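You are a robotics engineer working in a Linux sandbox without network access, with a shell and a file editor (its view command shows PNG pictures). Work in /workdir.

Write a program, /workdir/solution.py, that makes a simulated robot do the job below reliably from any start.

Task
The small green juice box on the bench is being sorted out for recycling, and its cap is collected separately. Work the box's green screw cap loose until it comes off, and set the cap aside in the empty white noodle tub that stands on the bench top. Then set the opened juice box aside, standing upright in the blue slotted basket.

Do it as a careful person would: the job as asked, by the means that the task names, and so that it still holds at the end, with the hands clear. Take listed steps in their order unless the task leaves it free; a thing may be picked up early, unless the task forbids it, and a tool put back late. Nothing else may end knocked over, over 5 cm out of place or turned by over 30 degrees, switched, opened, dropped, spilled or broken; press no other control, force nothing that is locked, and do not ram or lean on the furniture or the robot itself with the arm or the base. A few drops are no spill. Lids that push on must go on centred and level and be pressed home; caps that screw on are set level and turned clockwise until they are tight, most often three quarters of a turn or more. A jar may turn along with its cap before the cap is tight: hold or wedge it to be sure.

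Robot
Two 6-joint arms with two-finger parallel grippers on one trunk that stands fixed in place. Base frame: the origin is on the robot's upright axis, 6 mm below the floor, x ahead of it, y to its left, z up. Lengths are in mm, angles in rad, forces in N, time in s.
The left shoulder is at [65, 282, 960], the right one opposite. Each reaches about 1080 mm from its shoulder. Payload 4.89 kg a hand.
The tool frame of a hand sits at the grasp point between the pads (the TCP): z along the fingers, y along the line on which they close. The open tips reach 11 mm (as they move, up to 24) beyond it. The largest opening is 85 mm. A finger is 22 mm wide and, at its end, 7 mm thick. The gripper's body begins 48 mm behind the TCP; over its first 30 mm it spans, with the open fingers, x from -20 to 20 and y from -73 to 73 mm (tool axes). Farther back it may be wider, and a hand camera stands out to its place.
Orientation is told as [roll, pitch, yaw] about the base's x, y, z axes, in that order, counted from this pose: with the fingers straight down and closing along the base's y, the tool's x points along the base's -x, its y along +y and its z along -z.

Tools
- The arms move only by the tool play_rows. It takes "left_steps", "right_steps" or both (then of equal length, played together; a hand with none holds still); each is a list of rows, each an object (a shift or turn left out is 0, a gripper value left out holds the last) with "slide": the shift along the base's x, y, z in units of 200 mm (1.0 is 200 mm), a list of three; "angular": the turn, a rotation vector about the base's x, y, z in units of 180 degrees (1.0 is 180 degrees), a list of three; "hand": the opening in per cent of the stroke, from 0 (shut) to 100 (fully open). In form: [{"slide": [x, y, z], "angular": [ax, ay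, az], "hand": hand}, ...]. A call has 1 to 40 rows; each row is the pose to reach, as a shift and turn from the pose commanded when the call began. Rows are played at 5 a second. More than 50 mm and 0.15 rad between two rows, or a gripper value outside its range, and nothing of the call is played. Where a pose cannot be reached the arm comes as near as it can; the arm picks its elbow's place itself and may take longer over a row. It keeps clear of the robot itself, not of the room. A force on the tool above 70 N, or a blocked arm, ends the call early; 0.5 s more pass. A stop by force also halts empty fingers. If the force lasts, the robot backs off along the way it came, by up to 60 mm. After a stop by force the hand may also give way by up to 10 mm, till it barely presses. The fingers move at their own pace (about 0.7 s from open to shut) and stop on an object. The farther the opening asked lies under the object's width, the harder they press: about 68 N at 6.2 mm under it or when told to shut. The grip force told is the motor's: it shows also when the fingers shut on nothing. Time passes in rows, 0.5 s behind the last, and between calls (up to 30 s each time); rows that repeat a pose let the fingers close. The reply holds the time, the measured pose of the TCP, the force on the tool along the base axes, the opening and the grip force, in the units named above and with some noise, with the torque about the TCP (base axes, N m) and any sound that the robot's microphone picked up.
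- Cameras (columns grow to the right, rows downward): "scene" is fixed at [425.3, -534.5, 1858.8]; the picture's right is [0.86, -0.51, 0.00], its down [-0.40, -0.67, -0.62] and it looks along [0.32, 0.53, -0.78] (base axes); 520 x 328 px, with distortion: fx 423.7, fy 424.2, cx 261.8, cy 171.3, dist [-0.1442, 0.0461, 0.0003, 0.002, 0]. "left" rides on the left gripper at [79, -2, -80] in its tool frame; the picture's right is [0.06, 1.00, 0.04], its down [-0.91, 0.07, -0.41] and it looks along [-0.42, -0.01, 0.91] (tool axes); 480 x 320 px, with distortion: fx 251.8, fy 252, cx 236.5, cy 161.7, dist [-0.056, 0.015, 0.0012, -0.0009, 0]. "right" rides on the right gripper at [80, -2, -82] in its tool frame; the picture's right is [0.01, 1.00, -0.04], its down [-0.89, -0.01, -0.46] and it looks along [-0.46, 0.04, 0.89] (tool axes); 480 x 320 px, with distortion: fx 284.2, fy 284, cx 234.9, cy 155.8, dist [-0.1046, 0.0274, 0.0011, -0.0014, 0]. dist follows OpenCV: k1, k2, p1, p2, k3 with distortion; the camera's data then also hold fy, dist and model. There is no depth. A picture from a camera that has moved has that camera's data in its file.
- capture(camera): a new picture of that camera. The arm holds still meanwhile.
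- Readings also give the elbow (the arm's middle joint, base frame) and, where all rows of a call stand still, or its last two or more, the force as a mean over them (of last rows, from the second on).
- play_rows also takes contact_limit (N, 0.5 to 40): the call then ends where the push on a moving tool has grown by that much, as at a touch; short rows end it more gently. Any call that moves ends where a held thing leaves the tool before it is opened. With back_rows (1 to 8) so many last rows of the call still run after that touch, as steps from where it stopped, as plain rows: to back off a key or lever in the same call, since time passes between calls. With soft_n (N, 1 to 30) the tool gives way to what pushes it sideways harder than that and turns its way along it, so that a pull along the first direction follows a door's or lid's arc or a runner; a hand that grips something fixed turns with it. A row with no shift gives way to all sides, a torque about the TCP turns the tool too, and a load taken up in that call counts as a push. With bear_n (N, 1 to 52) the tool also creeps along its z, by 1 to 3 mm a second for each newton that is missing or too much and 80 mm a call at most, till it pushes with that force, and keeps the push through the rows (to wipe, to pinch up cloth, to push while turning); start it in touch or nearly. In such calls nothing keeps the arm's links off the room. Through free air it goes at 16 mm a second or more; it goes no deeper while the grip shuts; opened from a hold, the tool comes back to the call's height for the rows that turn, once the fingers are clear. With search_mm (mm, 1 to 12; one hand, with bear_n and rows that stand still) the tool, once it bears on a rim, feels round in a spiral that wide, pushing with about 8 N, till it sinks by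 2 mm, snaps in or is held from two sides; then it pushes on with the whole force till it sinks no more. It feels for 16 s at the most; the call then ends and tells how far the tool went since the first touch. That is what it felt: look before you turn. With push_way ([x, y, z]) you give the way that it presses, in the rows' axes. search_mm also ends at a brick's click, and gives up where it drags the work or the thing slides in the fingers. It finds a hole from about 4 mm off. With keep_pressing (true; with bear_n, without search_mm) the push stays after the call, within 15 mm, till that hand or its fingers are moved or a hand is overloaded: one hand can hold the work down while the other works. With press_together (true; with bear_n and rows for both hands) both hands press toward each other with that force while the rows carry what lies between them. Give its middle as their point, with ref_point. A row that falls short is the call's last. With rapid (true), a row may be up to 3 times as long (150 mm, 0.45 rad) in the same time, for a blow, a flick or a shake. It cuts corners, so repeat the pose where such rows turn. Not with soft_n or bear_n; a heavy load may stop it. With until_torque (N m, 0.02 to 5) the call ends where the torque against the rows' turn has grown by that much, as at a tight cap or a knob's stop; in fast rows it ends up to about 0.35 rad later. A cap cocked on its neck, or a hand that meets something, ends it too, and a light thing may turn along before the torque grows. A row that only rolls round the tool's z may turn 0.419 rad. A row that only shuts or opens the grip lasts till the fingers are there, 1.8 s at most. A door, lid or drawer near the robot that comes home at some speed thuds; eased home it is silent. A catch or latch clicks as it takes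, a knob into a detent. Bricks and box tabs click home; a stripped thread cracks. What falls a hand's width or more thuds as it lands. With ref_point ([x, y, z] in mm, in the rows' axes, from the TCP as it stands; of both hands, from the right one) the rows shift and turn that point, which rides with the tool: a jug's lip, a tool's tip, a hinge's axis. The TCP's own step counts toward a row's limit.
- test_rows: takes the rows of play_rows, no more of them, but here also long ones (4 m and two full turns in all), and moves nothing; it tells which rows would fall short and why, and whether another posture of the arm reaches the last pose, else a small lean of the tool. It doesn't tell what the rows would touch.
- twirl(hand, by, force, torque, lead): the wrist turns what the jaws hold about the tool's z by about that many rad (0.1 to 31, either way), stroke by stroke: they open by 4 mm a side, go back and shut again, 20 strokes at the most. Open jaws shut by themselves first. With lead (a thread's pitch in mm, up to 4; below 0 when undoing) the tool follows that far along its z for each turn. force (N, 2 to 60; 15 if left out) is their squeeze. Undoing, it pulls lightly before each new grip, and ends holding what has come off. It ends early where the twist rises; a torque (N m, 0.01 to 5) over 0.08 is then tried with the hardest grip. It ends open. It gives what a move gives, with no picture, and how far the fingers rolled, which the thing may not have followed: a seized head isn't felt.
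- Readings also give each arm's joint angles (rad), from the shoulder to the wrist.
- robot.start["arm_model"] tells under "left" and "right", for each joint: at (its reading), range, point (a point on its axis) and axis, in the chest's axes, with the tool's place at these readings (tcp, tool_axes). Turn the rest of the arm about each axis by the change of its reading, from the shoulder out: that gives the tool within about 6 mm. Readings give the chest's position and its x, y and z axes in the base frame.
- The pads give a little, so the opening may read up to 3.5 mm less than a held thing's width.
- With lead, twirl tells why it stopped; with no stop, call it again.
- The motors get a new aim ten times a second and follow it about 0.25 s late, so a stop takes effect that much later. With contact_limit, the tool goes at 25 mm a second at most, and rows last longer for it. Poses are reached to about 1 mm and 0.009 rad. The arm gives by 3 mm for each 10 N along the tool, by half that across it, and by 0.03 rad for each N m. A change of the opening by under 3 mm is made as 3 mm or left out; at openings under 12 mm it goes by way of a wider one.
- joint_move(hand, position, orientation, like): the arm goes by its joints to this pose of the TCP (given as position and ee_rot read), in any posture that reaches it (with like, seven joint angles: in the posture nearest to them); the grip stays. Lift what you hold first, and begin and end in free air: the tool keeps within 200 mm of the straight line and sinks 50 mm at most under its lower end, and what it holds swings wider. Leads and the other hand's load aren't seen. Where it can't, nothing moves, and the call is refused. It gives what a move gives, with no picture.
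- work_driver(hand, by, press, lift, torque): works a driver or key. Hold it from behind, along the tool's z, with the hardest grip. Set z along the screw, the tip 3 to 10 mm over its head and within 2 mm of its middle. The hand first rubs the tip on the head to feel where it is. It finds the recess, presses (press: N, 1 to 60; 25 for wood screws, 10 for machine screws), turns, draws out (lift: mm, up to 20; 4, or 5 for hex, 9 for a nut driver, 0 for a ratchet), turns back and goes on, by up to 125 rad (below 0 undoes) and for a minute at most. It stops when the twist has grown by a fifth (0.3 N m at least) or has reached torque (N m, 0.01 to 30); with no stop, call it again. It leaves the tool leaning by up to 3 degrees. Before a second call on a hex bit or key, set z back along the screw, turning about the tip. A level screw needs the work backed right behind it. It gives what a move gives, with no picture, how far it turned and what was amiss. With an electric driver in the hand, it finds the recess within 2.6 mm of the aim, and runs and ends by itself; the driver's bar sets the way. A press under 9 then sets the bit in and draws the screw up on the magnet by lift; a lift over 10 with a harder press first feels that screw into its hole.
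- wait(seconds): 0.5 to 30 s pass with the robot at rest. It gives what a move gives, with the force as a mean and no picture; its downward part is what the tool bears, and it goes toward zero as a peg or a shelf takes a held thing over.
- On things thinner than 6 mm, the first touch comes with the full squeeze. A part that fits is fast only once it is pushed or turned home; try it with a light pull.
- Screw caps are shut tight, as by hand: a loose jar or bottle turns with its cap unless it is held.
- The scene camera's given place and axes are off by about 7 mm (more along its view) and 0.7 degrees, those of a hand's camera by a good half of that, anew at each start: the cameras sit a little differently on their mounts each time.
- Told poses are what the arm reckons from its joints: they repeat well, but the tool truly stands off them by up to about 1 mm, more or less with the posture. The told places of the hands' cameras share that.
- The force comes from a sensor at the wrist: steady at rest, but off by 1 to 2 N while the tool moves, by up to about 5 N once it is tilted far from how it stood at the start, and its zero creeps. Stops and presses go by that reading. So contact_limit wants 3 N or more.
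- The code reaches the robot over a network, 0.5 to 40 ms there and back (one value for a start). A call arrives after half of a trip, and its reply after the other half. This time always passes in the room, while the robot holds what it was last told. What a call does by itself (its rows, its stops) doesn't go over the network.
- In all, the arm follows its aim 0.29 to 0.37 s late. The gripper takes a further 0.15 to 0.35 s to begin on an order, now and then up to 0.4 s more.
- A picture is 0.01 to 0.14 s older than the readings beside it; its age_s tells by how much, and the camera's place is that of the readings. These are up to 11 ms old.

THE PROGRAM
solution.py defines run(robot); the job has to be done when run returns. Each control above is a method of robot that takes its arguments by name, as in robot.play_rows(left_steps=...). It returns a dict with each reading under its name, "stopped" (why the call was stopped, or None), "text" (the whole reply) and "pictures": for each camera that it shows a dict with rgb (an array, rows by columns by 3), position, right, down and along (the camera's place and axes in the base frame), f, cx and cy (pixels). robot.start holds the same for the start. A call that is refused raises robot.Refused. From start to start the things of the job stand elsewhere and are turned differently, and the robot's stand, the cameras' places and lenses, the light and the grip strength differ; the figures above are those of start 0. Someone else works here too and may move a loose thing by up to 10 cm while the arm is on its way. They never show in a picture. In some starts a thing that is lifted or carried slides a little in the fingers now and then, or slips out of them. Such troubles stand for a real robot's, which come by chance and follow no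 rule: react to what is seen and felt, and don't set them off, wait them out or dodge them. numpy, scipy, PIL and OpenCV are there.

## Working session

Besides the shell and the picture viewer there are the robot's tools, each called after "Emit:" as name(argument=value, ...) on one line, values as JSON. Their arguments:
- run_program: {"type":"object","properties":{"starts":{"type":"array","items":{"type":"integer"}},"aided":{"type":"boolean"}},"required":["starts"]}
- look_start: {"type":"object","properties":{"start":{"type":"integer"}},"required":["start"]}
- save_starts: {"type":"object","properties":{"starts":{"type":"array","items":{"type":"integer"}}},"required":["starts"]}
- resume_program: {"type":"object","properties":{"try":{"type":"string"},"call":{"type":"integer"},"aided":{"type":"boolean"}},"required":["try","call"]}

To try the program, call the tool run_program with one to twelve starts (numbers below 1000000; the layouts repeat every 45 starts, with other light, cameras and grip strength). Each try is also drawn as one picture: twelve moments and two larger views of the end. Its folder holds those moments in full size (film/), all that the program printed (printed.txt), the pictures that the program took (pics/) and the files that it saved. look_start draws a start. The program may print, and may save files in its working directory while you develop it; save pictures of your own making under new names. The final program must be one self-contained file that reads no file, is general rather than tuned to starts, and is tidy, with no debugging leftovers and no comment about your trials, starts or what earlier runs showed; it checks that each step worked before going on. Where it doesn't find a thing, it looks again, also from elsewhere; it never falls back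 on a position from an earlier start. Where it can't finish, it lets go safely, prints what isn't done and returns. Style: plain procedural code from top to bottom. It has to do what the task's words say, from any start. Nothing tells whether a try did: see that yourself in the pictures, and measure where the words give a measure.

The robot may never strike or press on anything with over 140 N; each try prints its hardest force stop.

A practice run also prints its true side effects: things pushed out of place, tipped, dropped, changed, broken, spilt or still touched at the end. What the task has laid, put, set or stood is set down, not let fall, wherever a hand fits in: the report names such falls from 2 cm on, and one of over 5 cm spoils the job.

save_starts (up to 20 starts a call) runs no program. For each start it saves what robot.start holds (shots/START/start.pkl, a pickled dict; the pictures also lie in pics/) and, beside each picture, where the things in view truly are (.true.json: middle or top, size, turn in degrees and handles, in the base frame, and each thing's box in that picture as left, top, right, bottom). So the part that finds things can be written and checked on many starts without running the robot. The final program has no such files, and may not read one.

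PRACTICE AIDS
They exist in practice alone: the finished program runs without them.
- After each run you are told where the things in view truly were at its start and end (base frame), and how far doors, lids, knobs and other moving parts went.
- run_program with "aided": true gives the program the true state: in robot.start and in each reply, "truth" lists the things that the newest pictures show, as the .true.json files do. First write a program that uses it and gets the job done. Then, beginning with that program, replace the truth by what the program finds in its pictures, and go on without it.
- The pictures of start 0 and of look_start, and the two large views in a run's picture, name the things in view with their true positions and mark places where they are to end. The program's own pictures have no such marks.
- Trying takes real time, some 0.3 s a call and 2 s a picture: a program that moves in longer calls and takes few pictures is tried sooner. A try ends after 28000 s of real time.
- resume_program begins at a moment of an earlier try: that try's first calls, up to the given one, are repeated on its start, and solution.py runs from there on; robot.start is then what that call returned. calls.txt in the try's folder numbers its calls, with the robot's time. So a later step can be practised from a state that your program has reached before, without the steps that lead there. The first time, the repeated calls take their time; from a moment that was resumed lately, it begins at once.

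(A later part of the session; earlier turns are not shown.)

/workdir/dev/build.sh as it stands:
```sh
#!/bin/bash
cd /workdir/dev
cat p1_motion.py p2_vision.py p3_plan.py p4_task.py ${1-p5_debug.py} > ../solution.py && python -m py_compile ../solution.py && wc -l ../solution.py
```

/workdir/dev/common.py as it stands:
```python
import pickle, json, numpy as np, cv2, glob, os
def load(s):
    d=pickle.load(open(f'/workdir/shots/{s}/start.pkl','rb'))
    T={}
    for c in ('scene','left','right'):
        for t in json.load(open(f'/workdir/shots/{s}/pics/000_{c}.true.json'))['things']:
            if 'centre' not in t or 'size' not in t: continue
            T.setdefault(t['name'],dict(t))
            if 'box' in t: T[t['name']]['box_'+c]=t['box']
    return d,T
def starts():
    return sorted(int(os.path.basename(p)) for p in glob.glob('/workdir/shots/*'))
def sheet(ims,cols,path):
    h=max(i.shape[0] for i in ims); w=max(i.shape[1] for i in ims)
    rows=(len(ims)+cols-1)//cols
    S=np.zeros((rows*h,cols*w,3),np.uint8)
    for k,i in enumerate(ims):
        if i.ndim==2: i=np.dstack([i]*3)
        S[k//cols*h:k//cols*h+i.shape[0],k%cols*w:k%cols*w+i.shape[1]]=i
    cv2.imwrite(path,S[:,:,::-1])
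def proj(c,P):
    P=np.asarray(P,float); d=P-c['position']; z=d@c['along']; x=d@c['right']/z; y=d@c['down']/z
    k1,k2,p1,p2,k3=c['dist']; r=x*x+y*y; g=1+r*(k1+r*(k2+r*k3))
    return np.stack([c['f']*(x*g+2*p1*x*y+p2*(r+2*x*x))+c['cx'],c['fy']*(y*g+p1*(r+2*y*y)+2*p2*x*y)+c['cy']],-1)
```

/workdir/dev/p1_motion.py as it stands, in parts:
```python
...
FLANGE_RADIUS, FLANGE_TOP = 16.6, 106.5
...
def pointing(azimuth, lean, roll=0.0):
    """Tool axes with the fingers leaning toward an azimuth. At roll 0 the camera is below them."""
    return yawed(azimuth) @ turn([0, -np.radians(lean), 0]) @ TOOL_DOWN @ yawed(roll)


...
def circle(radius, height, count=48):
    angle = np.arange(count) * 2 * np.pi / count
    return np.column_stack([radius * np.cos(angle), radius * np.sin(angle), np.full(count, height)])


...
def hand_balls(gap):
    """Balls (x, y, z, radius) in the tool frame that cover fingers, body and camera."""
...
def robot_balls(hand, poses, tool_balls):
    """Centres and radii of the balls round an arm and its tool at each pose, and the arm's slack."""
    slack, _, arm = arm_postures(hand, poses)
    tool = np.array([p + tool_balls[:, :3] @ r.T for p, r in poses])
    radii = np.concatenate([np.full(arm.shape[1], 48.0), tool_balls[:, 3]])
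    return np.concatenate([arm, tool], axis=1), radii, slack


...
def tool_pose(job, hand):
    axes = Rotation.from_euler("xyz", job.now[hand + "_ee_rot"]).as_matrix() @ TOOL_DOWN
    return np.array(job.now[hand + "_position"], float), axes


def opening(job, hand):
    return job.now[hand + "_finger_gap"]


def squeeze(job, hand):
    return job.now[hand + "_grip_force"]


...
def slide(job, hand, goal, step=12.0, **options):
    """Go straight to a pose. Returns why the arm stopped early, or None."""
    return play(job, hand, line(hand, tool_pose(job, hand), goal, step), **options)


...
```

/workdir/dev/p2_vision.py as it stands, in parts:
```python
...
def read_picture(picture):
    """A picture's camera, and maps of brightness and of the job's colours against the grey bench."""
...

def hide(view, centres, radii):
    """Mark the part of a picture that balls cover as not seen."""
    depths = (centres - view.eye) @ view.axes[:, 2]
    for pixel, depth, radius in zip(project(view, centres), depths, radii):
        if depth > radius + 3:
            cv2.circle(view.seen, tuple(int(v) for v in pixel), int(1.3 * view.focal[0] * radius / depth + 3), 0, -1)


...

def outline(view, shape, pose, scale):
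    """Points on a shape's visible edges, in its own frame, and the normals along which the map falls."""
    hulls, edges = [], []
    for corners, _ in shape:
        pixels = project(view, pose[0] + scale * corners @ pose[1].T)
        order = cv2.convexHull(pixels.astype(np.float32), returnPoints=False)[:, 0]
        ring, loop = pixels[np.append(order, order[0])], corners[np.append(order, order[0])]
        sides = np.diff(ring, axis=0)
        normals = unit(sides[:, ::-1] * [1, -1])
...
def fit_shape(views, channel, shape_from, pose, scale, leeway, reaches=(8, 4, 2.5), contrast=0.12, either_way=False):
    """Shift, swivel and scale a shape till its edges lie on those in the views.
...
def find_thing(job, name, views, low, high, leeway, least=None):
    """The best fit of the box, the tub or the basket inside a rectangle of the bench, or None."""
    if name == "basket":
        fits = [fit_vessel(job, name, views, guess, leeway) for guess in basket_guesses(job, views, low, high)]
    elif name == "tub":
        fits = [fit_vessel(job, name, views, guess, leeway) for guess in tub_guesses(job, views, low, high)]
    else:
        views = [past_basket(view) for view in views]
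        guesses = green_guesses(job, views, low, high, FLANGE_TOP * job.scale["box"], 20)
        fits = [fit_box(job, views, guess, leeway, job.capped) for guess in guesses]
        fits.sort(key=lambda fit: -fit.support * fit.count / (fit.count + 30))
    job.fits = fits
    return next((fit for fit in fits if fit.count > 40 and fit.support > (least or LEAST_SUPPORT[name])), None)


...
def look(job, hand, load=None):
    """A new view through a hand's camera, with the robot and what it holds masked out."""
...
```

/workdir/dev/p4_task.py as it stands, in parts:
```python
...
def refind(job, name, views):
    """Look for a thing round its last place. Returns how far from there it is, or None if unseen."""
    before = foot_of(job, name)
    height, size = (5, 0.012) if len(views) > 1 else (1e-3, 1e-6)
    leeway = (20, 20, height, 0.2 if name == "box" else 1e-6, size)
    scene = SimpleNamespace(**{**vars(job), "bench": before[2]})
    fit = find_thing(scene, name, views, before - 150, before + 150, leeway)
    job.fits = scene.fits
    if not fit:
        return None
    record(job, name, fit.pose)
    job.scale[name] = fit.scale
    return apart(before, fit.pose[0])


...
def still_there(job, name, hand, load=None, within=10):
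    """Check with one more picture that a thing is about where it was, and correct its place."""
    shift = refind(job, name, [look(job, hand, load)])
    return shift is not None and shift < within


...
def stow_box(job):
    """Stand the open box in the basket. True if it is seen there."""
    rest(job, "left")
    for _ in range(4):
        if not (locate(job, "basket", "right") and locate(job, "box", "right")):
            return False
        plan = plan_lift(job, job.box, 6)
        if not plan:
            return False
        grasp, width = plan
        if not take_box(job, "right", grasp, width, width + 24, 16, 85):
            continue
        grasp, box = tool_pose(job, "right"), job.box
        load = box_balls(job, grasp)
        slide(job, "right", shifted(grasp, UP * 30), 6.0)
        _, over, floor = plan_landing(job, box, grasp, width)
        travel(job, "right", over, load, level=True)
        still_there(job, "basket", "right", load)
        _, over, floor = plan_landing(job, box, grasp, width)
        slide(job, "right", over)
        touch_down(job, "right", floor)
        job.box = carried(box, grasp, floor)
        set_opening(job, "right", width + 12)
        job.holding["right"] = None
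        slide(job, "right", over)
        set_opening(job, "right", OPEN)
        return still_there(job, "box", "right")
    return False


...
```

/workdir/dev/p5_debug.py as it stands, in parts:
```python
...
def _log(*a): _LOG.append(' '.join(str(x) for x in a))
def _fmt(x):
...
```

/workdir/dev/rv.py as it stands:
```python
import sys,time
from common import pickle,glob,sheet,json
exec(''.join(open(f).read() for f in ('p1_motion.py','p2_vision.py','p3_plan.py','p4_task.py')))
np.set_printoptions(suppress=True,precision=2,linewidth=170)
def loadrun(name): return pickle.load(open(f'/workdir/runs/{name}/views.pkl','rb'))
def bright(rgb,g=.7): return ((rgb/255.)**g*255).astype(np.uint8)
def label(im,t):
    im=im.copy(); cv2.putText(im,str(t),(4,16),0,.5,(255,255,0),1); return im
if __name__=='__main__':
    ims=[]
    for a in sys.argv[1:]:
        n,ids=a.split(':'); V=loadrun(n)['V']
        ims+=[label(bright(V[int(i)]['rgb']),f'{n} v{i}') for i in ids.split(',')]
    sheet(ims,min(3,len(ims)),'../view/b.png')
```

View /workdir/view/b.png

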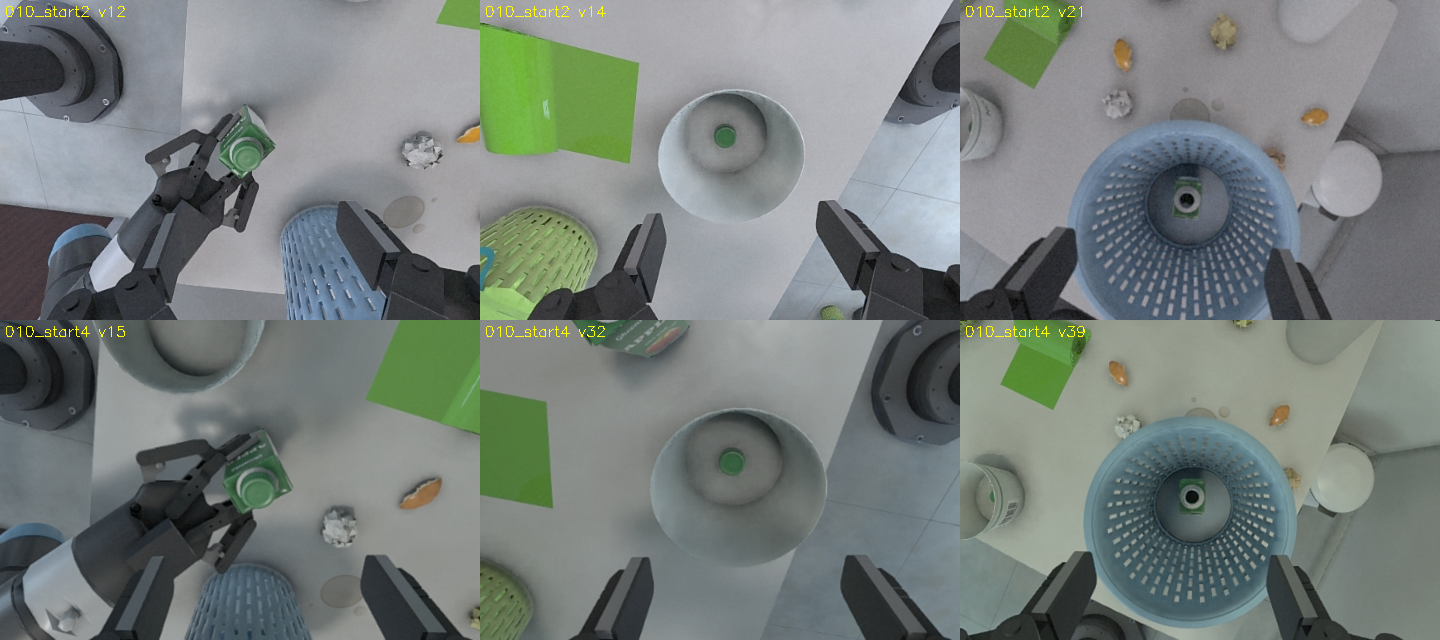

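```bash
cd /workdir/dev && python - <<'E'
from common import load
d,_=load(0); print(d['arm_model']['left']['range'],d['arm_model']['right']['range'])
def sub(f,a,b):
    s=open(f).read(); assert s.count(a)==1,(f,a,s.count(a)); open(f,'w').write(s.replace(a,b))
sub('p2_vision.py','''    hide(view, centres, radii)
    return view''','''    hide(view, centres[radii > 30], radii[radii > 30])
    return view''')
sub('p2_vision.py','''def outline(''','''def spout_shape(_eye):
    """The bare spout from above: a white ring round a dark hole."""
    return [(circle(FLANGE_RADIUS, FLANGE_TOP), 1), (circle(9, 118), 0)]


def outline(''')
sub('p4_task.py','''    scene = SimpleNamespace(**{**vars(job), "bench": before[2]})
''','''    scale = {name: 1.0} if len(views) > 1 else job.scale
    scene = SimpleNamespace(**{**vars(job), "bench": before[2], "scale": scale})
''')
sub('p4_task.py','''    job.fits = scene.fits
''','')
sub('p2_vision.py','''    job.fits = fits
''','')
sub('p4_task.py','''        return still_there(job, "box", "right")
''','''        fit = fit_shape([look(job, "right")], "light", spout_shape, job.box, job.scale["box"], (8, 8, 1e-3, 1e-6, 1e-6))
        _log("spout", _fmt(fit))
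        return fit.support > 0.5
''')
E
cat > ed.py <<'E'
def sub(f,a,b):
    s=open(f).read(); assert s.count(a)==1,(f,a,s.count(a)); open(f,'w').write(s.replace(a,b))
def swap(f,a,b,new):
    s=open(f).read(); i=s.index(a); j=s.index(b,i+1) if b else len(s); open(f,'w').write(s[:i]+new+s[j:])
E
cat > an.py <<'E'
import sys,glob,re
for f in sorted(glob.glob(f'/workdir/runs/{sys.argv[1]}*/log.txt'),key=lambda f:int(f.split('start')[1].split('/')[0])):
    L=open(f).read().split('\n'); print('==',f.split('/')[-2],'moves',sum(' move_box' in l for l in L),'unscrew',sum(' unscrew_cap' in l for l in L))
    last={}; ctx=''
    for i,l in enumerate(L):
        s=l.strip(); show=False
        if re.match(r'\d+s #',s): ctx=s.split()[2]
        if '-> False' in s or ('-> None' in s and ctx in('find_thing','plan_move')) or s.startswith('NOTE') or 'Error' in s or 'File' in s: show=True
        if s.startswith('STOP') and not (ctx=='touch_down' or 'come off' in s): show=True
        if s.startswith('TRUE'):
            m=re.search(r'tilt (\d+)',s)
            if m and int(m[1])>3: show=True
        if show: print('  ',s[:175])
E
./build.sh
```

```text
[[-2.96706, 2.96706], [-1.65806, 1.95477], [0.0, 0.0], [0.03491, 2.86234], [-1.15192, 4.76475], [-2.96706, 2.96706], [-3.05433, 3.05433]] [[-2.96706, 2.96706], [-1.65806, 1.95477], [0.0, 0.0], [0.03491, 2.86234], [-1.15192, 4.76475], [-2.96706, 2.96706], [-3.05433, 3.05433]]
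1215 ../solution.py
```

Emit:
run_program(starts=[0,1,3,5,6,7,8,9,10,11,12,14], aided=true)

```text
start 0: the program ran to its end; ended at 196 s after 95 calls; force stops 0; side effects: juice tipped; juice was dropped, not set down; picture: runs/011_start0/film.png
truly, at the start (base frame, mm): juice box middle [828.0, 204.0, 825.0], turned -68.0 degrees; noodle tub middle [746.0, 314.0, 809.0], turned -121.0 degrees; lid middle [828.0, 204.0, 882.0], turned -68.0 degrees; waste basket middle [937.0, -97.0, 871.0], turned 5.0 degrees; paper ball middle [1036.0, -189.0, 787.0], turned 9.0 degrees
truly, at the end (base frame, mm): juice box middle [786.0, 64.0, 784.0], turned -5.0 degrees; noodle tub middle [746.0, 314.0, 809.0], turned -121.0 degrees; lid middle [745.0, 314.0, 775.0], turned -42.0 degrees
Not done: basket

start 1: the program ran to its end; ended at 393 s after 221 calls; force stops 0; side effects: none; picture: runs/011_start1/film.png
truly, at the start (base frame, mm): juice box middle [771.0, 48.0, 822.0], turned 123.0 degrees; noodle tub middle [781.0, 409.0, 806.0], turned -36.0 degrees; blue waste basket top [912.0, -129.0, 767.0], turned -1.0 degrees; lid middle [771.0, 48.0, 879.0], turned 123.0 degrees; waste basket middle [912.0, -129.0, 869.0], turned -1.0 degrees
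truly, at the end (base frame, mm): juice box middle [776.0, 51.0, 822.0], turned 123.0 degrees; noodle tub middle [781.0, 409.0, 806.0], turned -36.0 degrees; blue waste basket top [912.0, -129.0, 767.0], turned -1.0 degrees
Not done: cap

start 3: the program ran to its end; ended at 179 s after 81 calls; force stops 0; side effects: none; picture: runs/011_start3/film.png
truly, at the start (base frame, mm): juice box middle [714.0, 206.0, 817.0], turned -117.0 degrees; noodle tub middle [740.0, 397.0, 800.0], turned -4.0 degrees; lid middle [714.0, 206.0, 874.0], turned -117.0 degrees; waste basket middle [957.0, -54.0, 863.0], turned 3.0 degrees
truly, at the end (base frame, mm): juice box middle [706.0, 193.0, 817.0], turned -118.0 degrees; noodle tub middle [740.0, 397.0, 800.0], turned -4.0 degrees; lid middle [741.0, 398.0, 767.0], turned -113.0 degrees; light switch rocker middle [498.0, -779.0, 1191.0], turned to 7.0 degrees (shut -7.0, open 7.0)
truly, parts that move: light switch rocker turns from -7 (shut) to 7 (open) degrees: 7 at the start, 7 to 7 on the way, 7 at the end
Not done: basket

start 5: the program ran to its end; ended at 178 s after 86 calls; force stops 0; side effects: none; picture: runs/011_start5/film.png
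truly, at the start (base frame, mm): juice box middle [855.0, 81.0, 812.0], turned 84.0 degrees; noodle tub middle [799.0, 510.0, 796.0], turned -159.0 degrees; blue waste basket top [956.0, -69.0, 757.0], turned 13.0 degrees; lid middle [855.0, 81.0, 869.0], turned 84.0 degrees; waste basket middle [956.0, -69.0, 858.0], turned 13.0 degrees
truly, at the end (base frame, mm): juice box middle [972.0, -68.0, 816.0], turned 90.0 degrees; noodle tub middle [799.0, 510.0, 796.0], turned -159.0 degrees; lid middle [801.0, 510.0, 762.0], turned 100.0 degrees

start 6: the program ran to its end; ended at 198 s after 96 calls; force stops 0; side effects: none; picture: runs/011_start6/film.png
truly, at the start (base frame, mm): juice box middle [798.0, 283.0, 824.0], turned -12.0 degrees; noodle tub middle [851.0, 546.0, 808.0], turned -165.0 degrees; lid middle [798.0, 283.0, 881.0], turned -12.0 degrees; waste basket middle [934.0, 0.0, 871.0], turned 0.0 degrees
truly, at the end (base frame, mm): juice box middle [949.0, 9.0, 828.0], turned -59.0 degrees; noodle tub middle [852.0, 546.0, 808.0], turned -165.0 degrees

start 7: the program ran to its end; ended at 170 s after 78 calls; force stops 0; side effects: none; picture: runs/011_start7/film.png
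truly, at the start (base frame, mm): juice box middle [828.0, 143.0, 818.0], turned -106.0 degrees; noodle tub middle [719.0, 298.0, 802.0], turned 124.0 degrees; blue waste basket top [883.0, -109.0, 763.0], turned -4.0 degrees; lid middle [828.0, 143.0, 875.0], turned -106.0 degrees; waste basket middle [883.0, -109.0, 864.0], turned -4.0 degrees
truly, at the end (base frame, mm): juice box middle [902.0, -99.0, 822.0], turned -154.0 degrees; noodle tub middle [719.0, 298.0, 802.0], turned 124.0 degrees; blue waste basket top [883.0, -109.0, 763.0], turned -4.0 degrees; lid middle [720.0, 299.0, 769.0], turned -106.0 degrees

start 8: the program ran to its end; ended at 370 s after 214 calls; force stops 0; side effects: none; picture: runs/011_start8/film.png
truly, at the start (base frame, mm): juice box middle [724.0, -61.0, 827.0], turned -60.0 degrees; noodle tub middle [792.0, 287.0, 810.0], turned 63.0 degrees; blue waste basket top [879.0, -120.0, 771.0], turned -7.0 degrees; lid middle [724.0, -61.0, 884.0], turned -60.0 degrees; waste basket middle [879.0, -120.0, 873.0], turned -7.0 degrees; paper ball middle [977.0, -268.0, 786.0], turned -41.0 degrees
truly, at the end (base frame, mm): juice box middle [717.0, -23.0, 827.0], turned -59.0 degrees; blue waste basket top [879.0, -120.0, 771.0], turned -7.0 degrees
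Not done: cap

start 9: the program ran to its end; ended at 201 s after 98 calls; force stops 0; side effects: none; picture: runs/011_start9/film.png
truly, at the start (base frame, mm): juice box middle [741.0, -65.0, 826.0], turned -30.0 degrees; noodle tub middle [847.0, 369.0, 809.0], turned -76.0 degrees; blue waste basket top [868.0, -138.0, 770.0], turned 1.0 degrees; lid middle [741.0, -65.0, 883.0], turned -30.0 degrees; waste basket middle [868.0, -138.0, 872.0], turned 1.0 degrees
truly, at the end (base frame, mm): juice box middle [890.0, -144.0, 830.0], turned -17.0 degrees; noodle tub middle [847.0, 369.0, 809.0], turned -76.0 degrees; blue waste basket top [868.0, -138.0, 770.0], turned 1.0 degrees; lid middle [847.0, 368.0, 776.0], turned -24.0 degrees

start 10: the program ran to its end; ended at 209 s after 99 calls; force stops 0; side effects: none; picture: runs/011_start10/film.png
truly, at the start (base frame, mm): juice box middle [835.0, 224.0, 816.0], turned 99.0 degrees; noodle tub middle [782.0, 439.0, 800.0], turned -47.0 degrees; blue waste basket top [912.0, -55.0, 761.0], turned 2.0 degrees; lid middle [835.0, 224.0, 873.0], turned 99.0 degrees; waste basket middle [912.0, -55.0, 862.0], turned 2.0 degrees
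truly, at the end (base frame, mm): juice box middle [930.0, -44.0, 820.0], turned 118.0 degrees; noodle tub middle [782.0, 439.0, 800.0], turned -47.0 degrees; lid middle [783.0, 439.0, 766.0], turned 157.0 degrees

start 11: the program ran to its end; ended at 202 s after 99 calls; force stops 0; side effects: none; picture: runs/011_start11/film.png
truly, at the start (base frame, mm): juice box middle [867.0, 292.0, 813.0], turned 179.0 degrees; noodle tub middle [711.0, 282.0, 797.0], turned 97.0 degrees; blue waste basket top [864.0, -128.0, 758.0], turned 16.0 degrees; waste basket middle [864.0, -128.0, 860.0], turned 16.0 degrees; lid middle [867.0, 292.0, 870.0], turned 179.0 degrees
truly, at the end (base frame, mm): juice box middle [883.0, -116.0, 817.0], turned 114.0 degrees; noodle tub middle [711.0, 283.0, 797.0], turned 97.0 degrees; lid middle [712.0, 284.0, 764.0], turned 126.0 degrees

start 12: the program ran to its end; ended at 265 s after 143 calls; force stops 0; side effects: none; picture: runs/011_start12/film.png
truly, at the start (base frame, mm): juice box middle [747.0, 11.0, 812.0], turned -162.0 degrees; noodle tub middle [795.0, 423.0, 796.0], turned 72.0 degrees; blue waste basket top [868.0, -95.0, 757.0], turned -6.0 degrees; lid middle [747.0, 11.0, 869.0], turned -162.0 degrees; waste basket middle [868.0, -95.0, 858.0], turned -6.0 degrees
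truly, at the end (base frame, mm): juice box middle [712.0, 26.0, 812.0], turned -153.0 degrees; noodle tub middle [795.0, 423.0, 796.0], turned 72.0 degrees; lid middle [797.0, 424.0, 762.0], turned -143.0 degrees
Not done: basket

start 14: the program ran to its end; ended at 203 s after 96 calls; force stops 0; side effects: none; picture: runs/011_start14/film.png
truly, at the start (base frame, mm): juice box middle [823.0, 206.0, 811.0], turned -143.0 degrees; noodle tub middle [724.0, 580.0, 795.0], turned -28.0 degrees; blue waste basket top [879.0, -48.0, 756.0], turned -1.0 degrees; lid middle [823.0, 206.0, 868.0], turned -143.0 degrees; green basket's bag middle [961.0, 589.0, 891.0]; green basket's bag drawstring middle [968.0, 595.0, 894.0]; waste basket middle [962.0, 588.0, 858.0], turned 4.0 degrees; waste basket middle [879.0, -48.0, 858.0], turned -1.0 degrees; orange peel middle [961.0, 588.0, 833.0], turned 74.0 degrees; paper ball middle [924.0, 256.0, 776.0], turned -107.0 degrees; outer folded bag strip middle [979.0, 369.0, 764.0], its own corners [[869.0, 421.0, 753.0], [877.0, 301.0, 753.0], [984.0, 309.0, 753.0], [975.0, 428.0, 753.0]], 37% lying open; wad of stained kitchen paper middle [963.0, 588.0, 792.0], turned 89.0 degrees; bin bag roll middle [999.0, 370.0, 771.0], turned -86.0 degrees; inner folded bag strip middle [998.0, 370.0, 769.0], its own corners [[976.0, 428.0, 753.0], [985.0, 309.0, 753.0], [1006.0, 310.0, 754.0], [997.0, 430.0, 754.0]], 15% lying open
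truly, at the end (base frame, mm): juice box middle [899.0, -37.0, 815.0], turned -151.0 degrees; noodle tub middle [725.0, 581.0, 795.0], turned -28.0 degrees; blue waste basket top [879.0, -48.0, 756.0], turned -1.0 degrees; lid middle [726.0, 580.0, 762.0], turned -97.0 degrees
```

```bash
cd /workdir/dev && python an.py 011 | awk '/^==/{n=0} {if(n++<7) print}'; tail -22 ../runs/011_start0/log.txt | cut -c1-200; grep -h "plan_move" ../runs/011_start{1,8}/log.txt | cut -c1-150| sed -n '1,2p;9,10p'; tail -5 ../runs/011_start3/log.txt | cut -c1-200;  grep "TRUE.*juice" ../runs/011_start3/log.txt; grep -h spout ../runs/011*/log.txt | cut -c50-
```

```text
== 011_start0 moves 1 unscrew 1
   131s #66 stow_box  -> False
   171s #86 travel right <[ 909.5 -109.1 1099.8] az25 ln22 x25> arr -> False | at [ 769.9  143.2 1047.9] gap 42.8 sq 0.0 F [-0.7, -0.5, -0.9]
   STOP #87 play_rows stopped in row 9 (right hand): the held thing left the tool; the commanded pose is now the measured one
   NOTE #87 heard thud
   173s #87 still_there basket right arr -> False
   TRUE v23 juice box [780.0, 63.0, 785.0] z[765.0, 805.0] yaw 3.0 tilt 90
== 011_start1 moves 0 unscrew 8
   22s #17 open_box  -> False
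   NOTE #35 left hand out of reach, approached as far as the arm can row 5 (row 5: the arm would meet the other arm; short by 8.0 mm and 0.0 rad)
   NOTE #36 left hand out of reach, approached as far as the arm can row 1 (row 1: the arm would meet the other arm; short by 3.0 mm and 0.0 rad)
   58s #36 twirl_off  -> False | at [771.2  48.3 932.9] gap 0.0 sq 48.2 F [-0.3, -0.1, -0.1]| at [765.1  57.7 823.9] gap 35.5 sq 29.6 F [-0.2, 0.8, 3.2]
   STOP #37 twirl the jaws are shut, and hold nothing 0.0 -1.047
   STOP #38 twirl the jaws are shut, and hold nothing 0.0 -1.047
== 011_start3 moves 0 unscrew 1
   104s #50 stow_box  -> False
   143s #70 travel right <[ 926.3  -69.  1092.3] az27 ln22 x28> arr -> False | at [716.6 162.7 952.1] gap 32.3 sq 0.1 F [-0.8, -1.1, -0.4]
   STOP #71 play_rows stopped in row 5 (right hand): the held thing left the tool; the commanded pose is now the measured one
   145s #71 still_there basket right arr -> False
   145s #72 find_thing  -> None basket[v20] all []
   151s #73 touch_down right <[970.7 -46.1 855.1] az27 ln22 x28> -> False | at [970.9 -46.3 842.7] gap 32.3 sq 0.0 F [0.1, -0.1, 0.0]
== 011_start5 moves 0 unscrew 1
   98s #43 still_there tub left [[ 0.  0. 19. 15.]] -> False
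   98s #44 find_thing  -> None tub[v13] all [(0.44, 108), (0.3, 83), (0.16, 124)]
== 011_start6 moves 1 unscrew 1
   TRUE v16 lid [852.0, 554.0, 919.0] z[911.0, 926.0] yaw -55.0 tilt 6
== 011_start7 moves 0 unscrew 1
== 011_start8 moves 1 unscrew 7
   23s #17 open_box  -> False
   STOP #52 play_rows stopped in row 1 (right hand): the held thing left the tool; the commanded pose is now the measured one
   NOTE #53 left hand out of reach, approached as far as the arm can row 2 (row 2: the arm would meet the other arm; short by 11.0 mm and 0.0 rad)
   NOTE #54 left hand out of reach, approached as far as the arm can row 7 (row 7: the arm would meet the other arm; short by 6.0 mm and 0.0 rad)
   84s #54 twirl_off  -> False | at [713.3 -23.6 947.5] gap 0.0 sq 52.2 F [0.3, 0.5, 0.7]| at [707.9 -14.  825.9] gap 35.6 sq 1.4 F [-0.7, 1.1, 0.1]
   STOP #55 twirl the jaws are shut, and hold nothing 0.0 -1.052
== 011_start9 moves 1 unscrew 1
== 011_start10 moves 1 unscrew 1
== 011_start11 moves 1 unscrew 1
== 011_start12 moves 1 unscrew 1
   130s #67 stow_box  -> False
   134s #68 locate basket right -> False
   140s #72 find_thing  -> None basket[v18,v19] all [(0.1, 290)]
   165s #89 find_thing  -> None basket[v26,v27] all [(0.29, 285), (0.08, 328)]
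   197s #107 find_thing  -> None basket[v34,v35] all [(0.12, 289), (0.08, 326)]
   227s #125 find_thing  -> None basket[v42,v43] all [(0.14, 287), (0.08, 324)]
== 011_start14 moves 1 unscrew 1
    143s #72 find_thing  -> fit<[936.8 -96.7 766.8] az0 ln0 x-0> s0.996 sup0.97 n269 basket[v18,v19] all [(0.97, 269), (0.12, 320)]
  143s #72 locate box right -> True
    143s #72 travel right <[769.6 226.2 943.1] az18 ln45 x18> -> True | at [769.7 225.1 943.3] gap 85.2 sq 0.0 F [-0.8, -1.3, -1.0]
    147s #74 travel right <[793.6 154.1 943.1] az18 ln45 x18> -> True | at [792.9 154.4 943.1] gap 85.2 sq 0.1 F [-1.5, -0.5, -1.3]
    148s #76 find_thing  -> fit<[840.5 198.9 766.1] az0 ln0 x-44> s1.000 sup0.84 n294 box[v20,v21] all [(0.84, 294), (0.09, 211), (0.17, 244)]
  148s #76 take_box right <[839.1 197.4 857.8] az46 ln22 x46> 46.8 70.8 16 85 -> True
    148s #76 travel right <[817.1 174.5 936.6] az46 ln22 x46> -> True | at [818.1 174.5 936.4] gap 85.2 sq 0.1 F [-1.2, -0.1, -0.1]
    160s #79 still_there box right -> True
      160s #80 find_thing  -> fit<[840.1 198.9 766.1] az0 ln0 x-44> s1.000 sup0.87 n190 box[v22] all [(0.87, 190), (0.13, 139)]
    166s #83 close_on right 46.8 16 -> True | at [838.5 197.7 858. ] gap 44.8 sq 22.3 F [-0.1, -1.7, 1.5]
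  171s #86 travel right <[ 909.5 -109.1 1099.8] az25 ln22 x25> arr -> False | at [ 769.9  143.2 1047.9] gap 42.8 sq 0.0 F [-0.7, -0.5, -0.9]
    STOP #87 play_rows stopped in row 9 (right hand): the held thing left the tool; the commanded pose is now the measured one  
    NOTE #87 heard thud
  173s #87 still_there basket right arr -> False
    TRUE v23 juice box [780.0, 63.0, 785.0] z[765.0, 805.0] yaw 3.0 tilt 90
    173s #88 find_thing  -> fit<[ 940.4 -153.2  766.8] az0 ln0 x0> s0.996 sup0.62 n46 basket[v23] all [(0.62, 46), (0.16, 17)]
  179s #89 touch_down right <[ 958.8 -145.4  862.7] az22 ln22 x21> -> False | at [ 950.3 -148.4  963.1] gap 42.8 sq 0.0 F [-0.7, -0.4, -0.1]
    STOP #90 play_rows stopped in row 30 (right hand): the force on the tool changed by as much as was asked; the commanded pose now   
  TRUE v24 juice box [786.0, 64.0, 784.0] z[765.0, 804.0] yaw -5.0 tilt 90
  TRUE v24 waste basket [940.0, -106.0, 871.0] z[766.0, 976.0] yaw 5.0 tilt 0
spout fit<[ 960.  -146.6  770.8] az-163 ln0 x-69> s1.000 sup0.12 n70
191s #94 travel right <[ 540.  -380.  1105.3] az0 ln0 x180> -> True | at [ 540.  -380.1 1105.2] gap 85.2 sq 0.1 F [0.4, 1.0, -0.1]
  33s #23 plan_move  -> (right,<[722.8 -62.2 904.8] az18 ln10 x-162>,<[711.5 -25.  767.4] az0 ln0 x-60>)
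    TRUE v20 juice box [706.0, 193.0, 817.0] z[758.0, 876.0] yaw -118.0 tilt 0
    145s #72 find_thing  -> None basket[v20] all []
  151s #73 touch_down right <[970.7 -46.1 855.1] az27 ln22 x28> -> False | at [970.9 -46.3 842.7] gap 32.3 sq 0.0 F [0.1, -0.1, 0.0]
spout fit<[973.2 -45.7 763.4] az-105 ln0 x28> s0.999 sup0.00 n69
174s #80 travel right <[ 540.  -380.  1097.2] az0 ln0 x180> -> True | at [ 540.1 -380.2 1096.4] gap 85.1 sq 0.1 F [0.8, -1.1, -0.4]
  TRUE v0 juice box [714.0, 206.0, 817.0] z[758.0, 876.0] yaw -117.0 tilt 0
      TRUE v12 juice box [713.0, 206.0, 817.0] z[758.0, 876.0] yaw -117.0 tilt 0
    TRUE v20 juice box [706.0, 193.0, 817.0] z[758.0, 876.0] yaw -118.0 tilt 0
 s1.000 sup0.12 n70
.999 sup0.87 n61
s1.003 sup0.83 n53
4 sup0.86 n61
999 sup0.00 n69
4 sup0.81 n72
06 sup0.91 n61
2 sup0.87 n61
s1.005 sup0.87 n56
```

```bash
cd /workdir/dev && tail -14 ../runs/011_start0/calls.txt | cut -c1-200; grep -n -B3 -A3 "STOP #52" ../runs/011_start8/log.txt | cut -c1-200; grep -B4 "STOP #71" ../runs/011_start3/log.txt | cut -c1-200; grep -A9 "twirl_off" ../runs/011_start6/log.txt | cut -c1-170;  grep -h "close_on right.* 16 " ../runs/011*/log.txt | cut -c1-140; python rv.py 011_start0:22,23 011_start12:18 011_start5:13 011_start6:16 011_start1:12
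```

```text
82 162.0 s play_rows
83 166.2 s play_rows
84 167.6 s play_rows
85 168.8 s play_rows
86 170.6 s play_rows
87 172.9 s play_rows
88 172.9 s capture
89 179.3 s play_rows
90 185.9 s play_rows
91 187.1 s play_rows
92 190.0 s play_rows
93 191.4 s play_rows
94 191.4 s capture
95 196.5 s play_rows
55-      TRUE v15 juice box [714.0, -24.0, 827.0] z[768.0, 886.0] yaw -60.0 tilt 0
56-      TRUE v15 lid [714.0, -24.0, 884.0] z[878.0, 889.0] yaw -60.0 tilt 0
57-      80s #51 find_thing  -> fit<[713.3 -23.2 767.3] az0 ln0 x-61> s0.997 sup0.77 n136 box[v15] all [(0.77, 136)]
58:    STOP #52 play_rows stopped in row 1 (right hand): the held thing left the tool; the commanded pose is now the measured one  
59-    NOTE #53 left hand out of reach, approached as far as the arm can row 2 (row 2: the arm would meet the other arm; short by 11.0 mm and 0.0 rad)
60-    NOTE #54 left hand out of reach, approached as far as the arm can row 7 (row 7: the arm would meet the other arm; short by 6.0 mm and 0.0 rad)
61-    84s #54 twirl_off  -> False | at [713.3 -23.6 947.5] gap 0.0 sq 52.2 F [0.3, 0.5, 0.7]| at [707.9 -14.  825.9] gap 35.6 sq 1.4 F [-0.7, 1.1, 0.1]
    132s #63 still_there box right -> True
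      132s #64 find_thing  -> fit<[713.7 207.2 758.8] az0 ln0 x62> s0.999 sup0.89 n187 box[v19] all [(0.89, 187)]
    138s #67 close_on right 36.5 16 -> True | at [711.9 205.4 850.5] gap 35.6 sq 16.8 F [-0.6, -1.4, 0.2]
  143s #70 travel right <[ 926.3  -69.  1092.3] az27 ln22 x28> arr -> False | at [716.6 162.7 952.1] gap 32.3 sq 0.1 F [-0.8, -1.1, -0.4]
    STOP #71 play_rows stopped in row 5 (right hand): the held thing left the tool; the commanded pose is now the measured one  
    84s #53 twirl_off  -> True | at [778.2 250.8 908.4] gap 26.9 sq 64.2 F [0.4, -0.3, -0.6]| at [771.9 242.1 824.5] gap 45.1 sq 26.2 F [-5.6, -0.9, 0.4]
      STOP #54 twirl it has come off its thread and is still held -6.004 1.777
    111s #55 let_go right 28 75 -> None | at [731.6 189.4 859.4] gap 73.5 sq 0.1 F [-5.7, -1.3, 1.0]
116s #58 stow_cap  -> True
  116s #58 travel right <[ 540.  -380.  1105.1] az0 ln0 x180> -> True | at [ 539.6 -379.5 1105.7] gap 85.0 sq 0.1 F [0.1, 1.2, 0.0]
  120s #59 travel left <[851.7 554.9 933.6] az-81 ln6 x-81> -> True | at [851.8 555.  934. ] gap 26.2 sq 64.9 F [0.0, 0.2, 0.2]
  124s #60 still_there tub left [[ 0.  0. 19. 15.]] -> True
    TRUE v16 juice box [778.0, 251.0, 824.0] z[765.0, 883.0] yaw -37.0 tilt 0
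    TRUE v16 lid [852.0, 554.0, 919.0] z[911.0, 926.0] yaw -55.0 tilt 6
    124s #61 find_thing  -> fit<[852.9 545.7 765.7] az0 ln0 x0> s1.004 sup0.87 n112 tub[v16] all [(0.87, 112), (0.5, 104), (0.27, 59)]
    166s #83 close_on right 46.8 16 -> True | at [838.5 197.7 858. ] gap 44.8 sq 22.3 F [-0.1, -1.7, 1.5]
    170s #84 close_on right 46.8 16 -> True | at [821.8 199.  848.3] gap 44.8 sq 31.6 F [0.2, -0.6, 2.6]
    163s #84 close_on right 47.0 16 -> True | at [826.7 176.7 847. ] gap 44.8 sq 24.9 F [-0.2, 0.3, 0.9]
    166s #82 close_on right 36.6 16 -> True | at [811.5 199.8 843. ] gap 35.7 sq 27.1 F [-0.2, -0.4, 0.6]
    138s #67 close_on right 36.5 16 -> True | at [711.9 205.4 850.5] gap 35.6 sq 16.8 F [-0.6, -1.4, 0.2]
    139s #71 close_on right 47.4 16 -> True | at [852.9  82.9 841.9] gap 44.9 sq 16.6 F [-0.3, -0.2, 1.2]
    158s #81 close_on right 47.1 16 -> True | at [778.6 249.9 856.6] gap 44.1 sq 37.8 F [-1.6, -0.2, 0.8]
    132s #64 close_on right 36.6 16 -> True | at [828.3 143.3 850.7] gap 35.6 sq 19.4 F [-1.1, -0.5, 0.0]
    162s #83 close_on right 36.7 16 -> True | at [699.2 -49.8 857.7] gap 35.6 sq 19.4 F [0.0, -0.3, 0.1]
```

View /workdir/view/b.png

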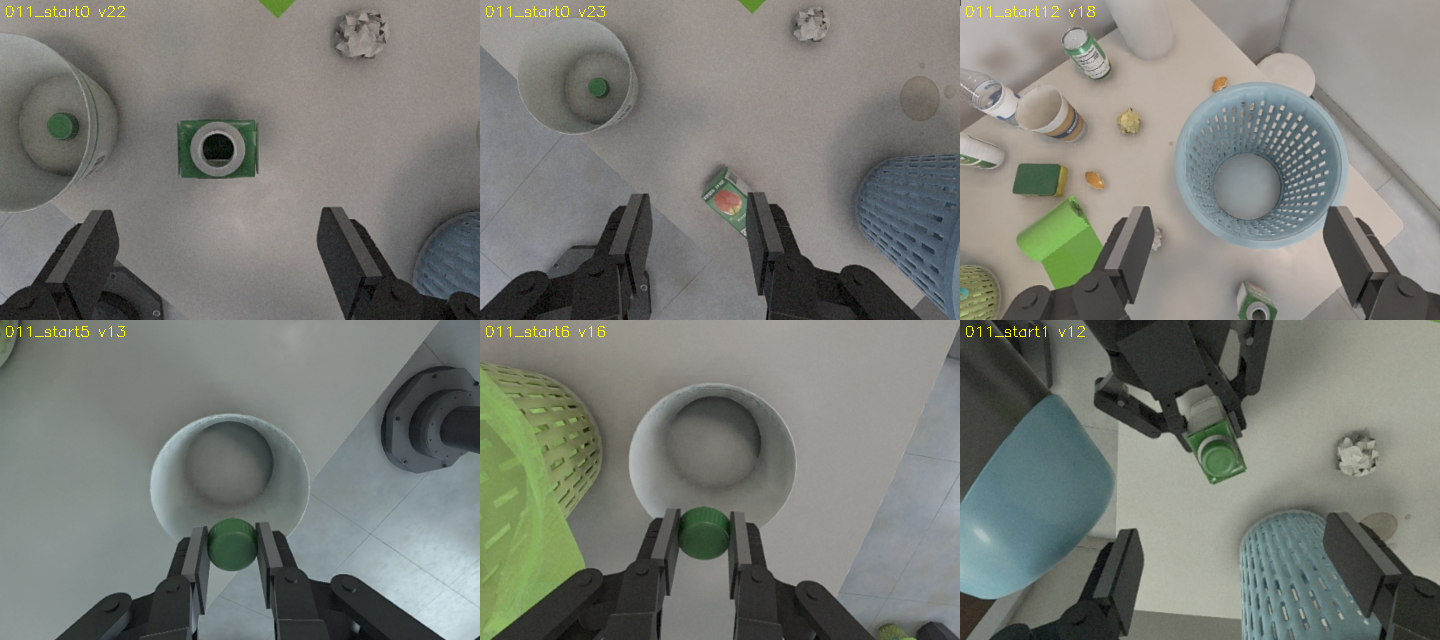

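```bash
cd /workdir/dev && cat > e5.py <<'E'

def run(robot):
    job=SimpleNamespace(robot=robot,now=robot.start)
    p,R=tool_pose(job,'right')
    def rep():
        r=robot.capture(camera='right'); t=[t for t in r['truth'] if t['name']=='juice box']; q=tool_pose(job,'right')[0]
        print(job.now['time_s'],(q-p).round(),opening(job,'right'),squeeze(job,'right'),job.now['right_wrist_force'],t and ((t[0]['centre']-q).round(),t[0]['tilt']),(job.now['stopped'] or '')[:70])
    rep()
    for k in range(1,9):
        slide(job,'right',(p+k*np.array([-9,-8,24.]),R),22.); rep()
        if job.now['stopped']: break
E
cat p1_motion.py e5.py > ../solution.py
```

```text
(no output)
```

Emit:
resume_program(try="011_start0", call=86, aided=true)

```text
start 0: the program ran to its end; ended at 176 s after 11 calls; force stops 0; side effects: juice was dropped, not set down; picture: runs/012_start0/film.png
truly, at the start (base frame, mm): juice box middle [828.0, 204.0, 825.0], turned -68.0 degrees; noodle tub middle [746.0, 314.0, 809.0], turned -121.0 degrees; lid middle [828.0, 204.0, 882.0], turned -68.0 degrees; waste basket middle [937.0, -97.0, 871.0], turned 5.0 degrees; paper ball middle [1036.0, -189.0, 787.0], turned 9.0 degrees
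truly, at the end (base frame, mm): juice box middle [794.0, 160.0, 825.0], turned -43.0 degrees; noodle tub middle [746.0, 314.0, 809.0], turned -121.0 degrees; lid middle [745.0, 314.0, 775.0], turned -42.0 degrees; paper ball middle [1005.0, 179.0, 788.0], turned -46.0 degrees; waste basket middle [937.0, -97.0, 871.0], turned 5.0 degrees; outer folded bag strip middle [1066.0, 311.0, 778.0], its own corners [[957.0, 365.0, 766.0], [963.0, 246.0, 766.0], [1070.0, 251.0, 767.0], [1064.0, 371.0, 767.0]], 37% lying open; bin bag roll middle [1086.0, 312.0, 785.0], turned -87.0 degrees; inner folded bag strip middle [1086.0, 312.0, 782.0], its own corners [[1064.0, 371.0, 767.0], [1071.0, 251.0, 767.0], [1092.0, 252.0, 767.0], [1086.0, 372.0, 767.0]], 15% lying open
170.6 [0. 0. 0.] 44.8 22.3 [0.6, -0.2, -3.1] (array([  1.,   1., -33.]), 0) 
171.7 [-10.  -8.  24.] 44.8 21.8 [0.1, 0.0, -2.2] (array([  1.,   2., -33.]), 0) 
172.7 [-17. -16.  48.] 44.8 22.0 [-0.8, -0.7, -2.2] (array([  1.,   2., -33.]), 0) 
173.7 [-27. -24.  72.] 44.8 21.9 [0.1, -1.3, -2.6] (array([  1.,   1., -33.]), 0) 
174.7 [-36. -32.  96.] 44.8 22.0 [-0.1, -0.3, -2.5] (array([  1.,   2., -33.]), 0) 
175.8 [-46. -40. 121.] 42.8 0.0 [-1.1, -0.4, 0.1] (array([   1.,    2., -183.]), 0) stopped in row 2 (right hand): the held thing left the tool; the comma
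```

Emit:
resume_program(try="011_start3", call=70, aided=true)

```text
start 3: the program ran to its end; ended at 145 s after 5 calls; force stops 0; side effects: the hand isn't clear of juice; picture: runs/013_start3/film.png
truly, at the start (base frame, mm): juice box middle [714.0, 206.0, 817.0], turned -117.0 degrees; noodle tub middle [740.0, 397.0, 800.0], turned -4.0 degrees; lid middle [714.0, 206.0, 874.0], turned -117.0 degrees; waste basket middle [957.0, -54.0, 863.0], turned 3.0 degrees
truly, at the end (base frame, mm): juice box middle [703.0, 203.0, 818.0], turned -118.0 degrees; noodle tub middle [740.0, 397.0, 800.0], turned -4.0 degrees; lid middle [741.0, 398.0, 767.0], turned -113.0 degrees; paper ball middle [955.0, 160.0, 780.0], turned -91.0 degrees; waste basket middle [957.0, -54.0, 863.0], turned 3.0 degrees; outer folded bag strip middle [1044.0, 351.0, 770.0], its own corners [[934.0, 402.0, 758.0], [943.0, 283.0, 758.0], [1050.0, 291.0, 758.0], [1040.0, 410.0, 758.0]], 37% lying open; bin bag roll middle [1064.0, 352.0, 777.0], turned -86.0 degrees; inner folded bag strip middle [1064.0, 352.0, 774.0], its own corners [[1041.0, 411.0, 758.0], [1050.0, 291.0, 758.0], [1072.0, 293.0, 759.0], [1062.0, 412.0, 759.0]], 15% lying open; orange peel middle [1116.0, 180.0, 764.0], turned 50.0 degrees
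truly, parts that move: light switch rocker turns from -7 (shut) to 7 (open) degrees: 7 at the start, 7 to 7 on the way, 7 at the end
143.4 [0. 0. 0.] 35.3 16.1 [-0.3, -0.2, -2.9] (array([ -0.,   0., -60.]), 0) 
144.5 [-9. -8. 26.] 34.6 1.7 [-0.7, -0.8, -0.3] (array([ -6.,  -6., -86.]), 7) 
145.1 [-10.  -9.  27.] 32.3 0.1 [-1.2, -1.1, 0.4] (array([  2.,   6., -89.]), 6) stopped in row 1 (right hand): the held thing left the tool; the comma
```

```bash
cd /workdir/dev && python - <<'E'
from rv import *
import re
ims=[]
v=loadrun('011_start12')['V'][18]; w=read_picture(v); ims+=[v['rgb'],(w.blue*255).astype(np.uint8),(w.green*255).astype(np.uint8)]
logs=np.log(v['rgb']+8.); 
for p in [(130,180),(95,300),(150,375),(235,300),(60,430)]: l=logs[p[0]-2:p[0]+2,p[1]-2:p[1]+2].mean((0,1)); print(p,l[1]-l[::2])
v=loadrun('011_start5')['V'][13]; w=read_picture(v); g=np.hypot(*np.gradient(w.light)); ims+=[v['rgb'],np.clip(g*8000,0,255).astype(np.uint8)]
v=loadrun('011_start6')['V'][16]; w=read_picture(v); g=np.hypot(*np.gradient(w.light)); ims+=[np.clip(g*8000,0,255).astype(np.uint8)]
sheet(ims,3,'../view/b.png')
for s in (0,1,3,5,6,7,8,9,10,11,12,14):
    L=open(f'../runs/011_start{s}/log.txt').read(); L=L[L.index('unscrew_cap'):]
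    m=re.search(r'travel right <\[(.*?)\] az(\S+)',L); az=float(m[2]); 
    m=re.search(r'twirl_off.*?at \[(.*?)\].*at \[(.*?)\]',L); pl,pr=[np.array(x.split(),float) for x in m.groups()]
    x=float(re.search(r'travel left .*? x(\S+)>',L)[1])
    if s not in (1,8): pl[2]-=8
    A,ra,_=robot_balls('left',[(pl,pointing(x+180,0))],hand_balls(40)); B,rb,_=robot_balls('right',[(pr,pointing(az,62))],hand_balls(36))
    D=cdist(A[0],B[0])-ra[:,None]-rb; d=D[:14,:14]; i,j=np.unravel_index(d.argmin(),d.shape)
    e=D[14:,:14]; 
    print(s,az,pl,'arm-arm',d.min().round(),i,j,'hand-arm',e.min().round(),np.unravel_index(e.argmin(),e.shape))
E
```

```text
(130, 180) [-0.11  0.18]
(95, 300) [ 0.2  -0.06]
(150, 375) [ 0.17 -0.05]
(235, 300) [ 0.11 -0.04]
(60, 430) [-0.04  0.05]
0 46.0 [840.  199.1 901.3] arm-arm 159.0 4 1 hand-arm 108.0 (np.int64(23), np.int64(1))
1 -58.0 [771.2  48.3 932.9] arm-arm 109.0 4 8 hand-arm -0.0 (np.int64(20), np.int64(6))
3 63.0 [713.1 205.9 892.5] arm-arm 182.0 2 1 hand-arm 121.0 (np.int64(23), np.int64(1))
5 -6.0 [854.5  81.5 887.5] arm-arm 118.0 4 1 hand-arm 110.0 (np.int64(23), np.int64(1))
6 53.0 [778.2 250.8 900.4] arm-arm 164.0 4 1 hand-arm 111.0 (np.int64(23), np.int64(1))
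7 -16.0 [829.1 144.8 894.2] arm-arm 119.0 4 1 hand-arm 112.0 (np.int64(19), np.int64(6))
8 -60.0 [713.3 -23.6 947.5] arm-arm 99.0 4 9 hand-arm -3.0 (np.int64(20), np.int64(6))
9 -30.0 [701.1 -51.3 901.7] arm-arm 121.0 4 1 hand-arm 89.0 (np.int64(19), np.int64(6))
10 59.0 [823.1 200.4 891.8] arm-arm 178.0 3 1 hand-arm 116.0 (np.int64(23), np.int64(1))
11 40.0 [827.4 175.8 888.7] arm-arm 153.0 4 1 hand-arm 107.0 (np.int64(23), np.int64(1))
12 18.0 [711.6  25.7 888.8] arm-arm 140.0 4 1 hand-arm 104.0 (np.int64(23), np.int64(1))
14 62.0 [812.1 201.7 886.6] arm-arm 181.0 2 1 hand-arm 120.0 (np.int64(23), np.int64(1))
```

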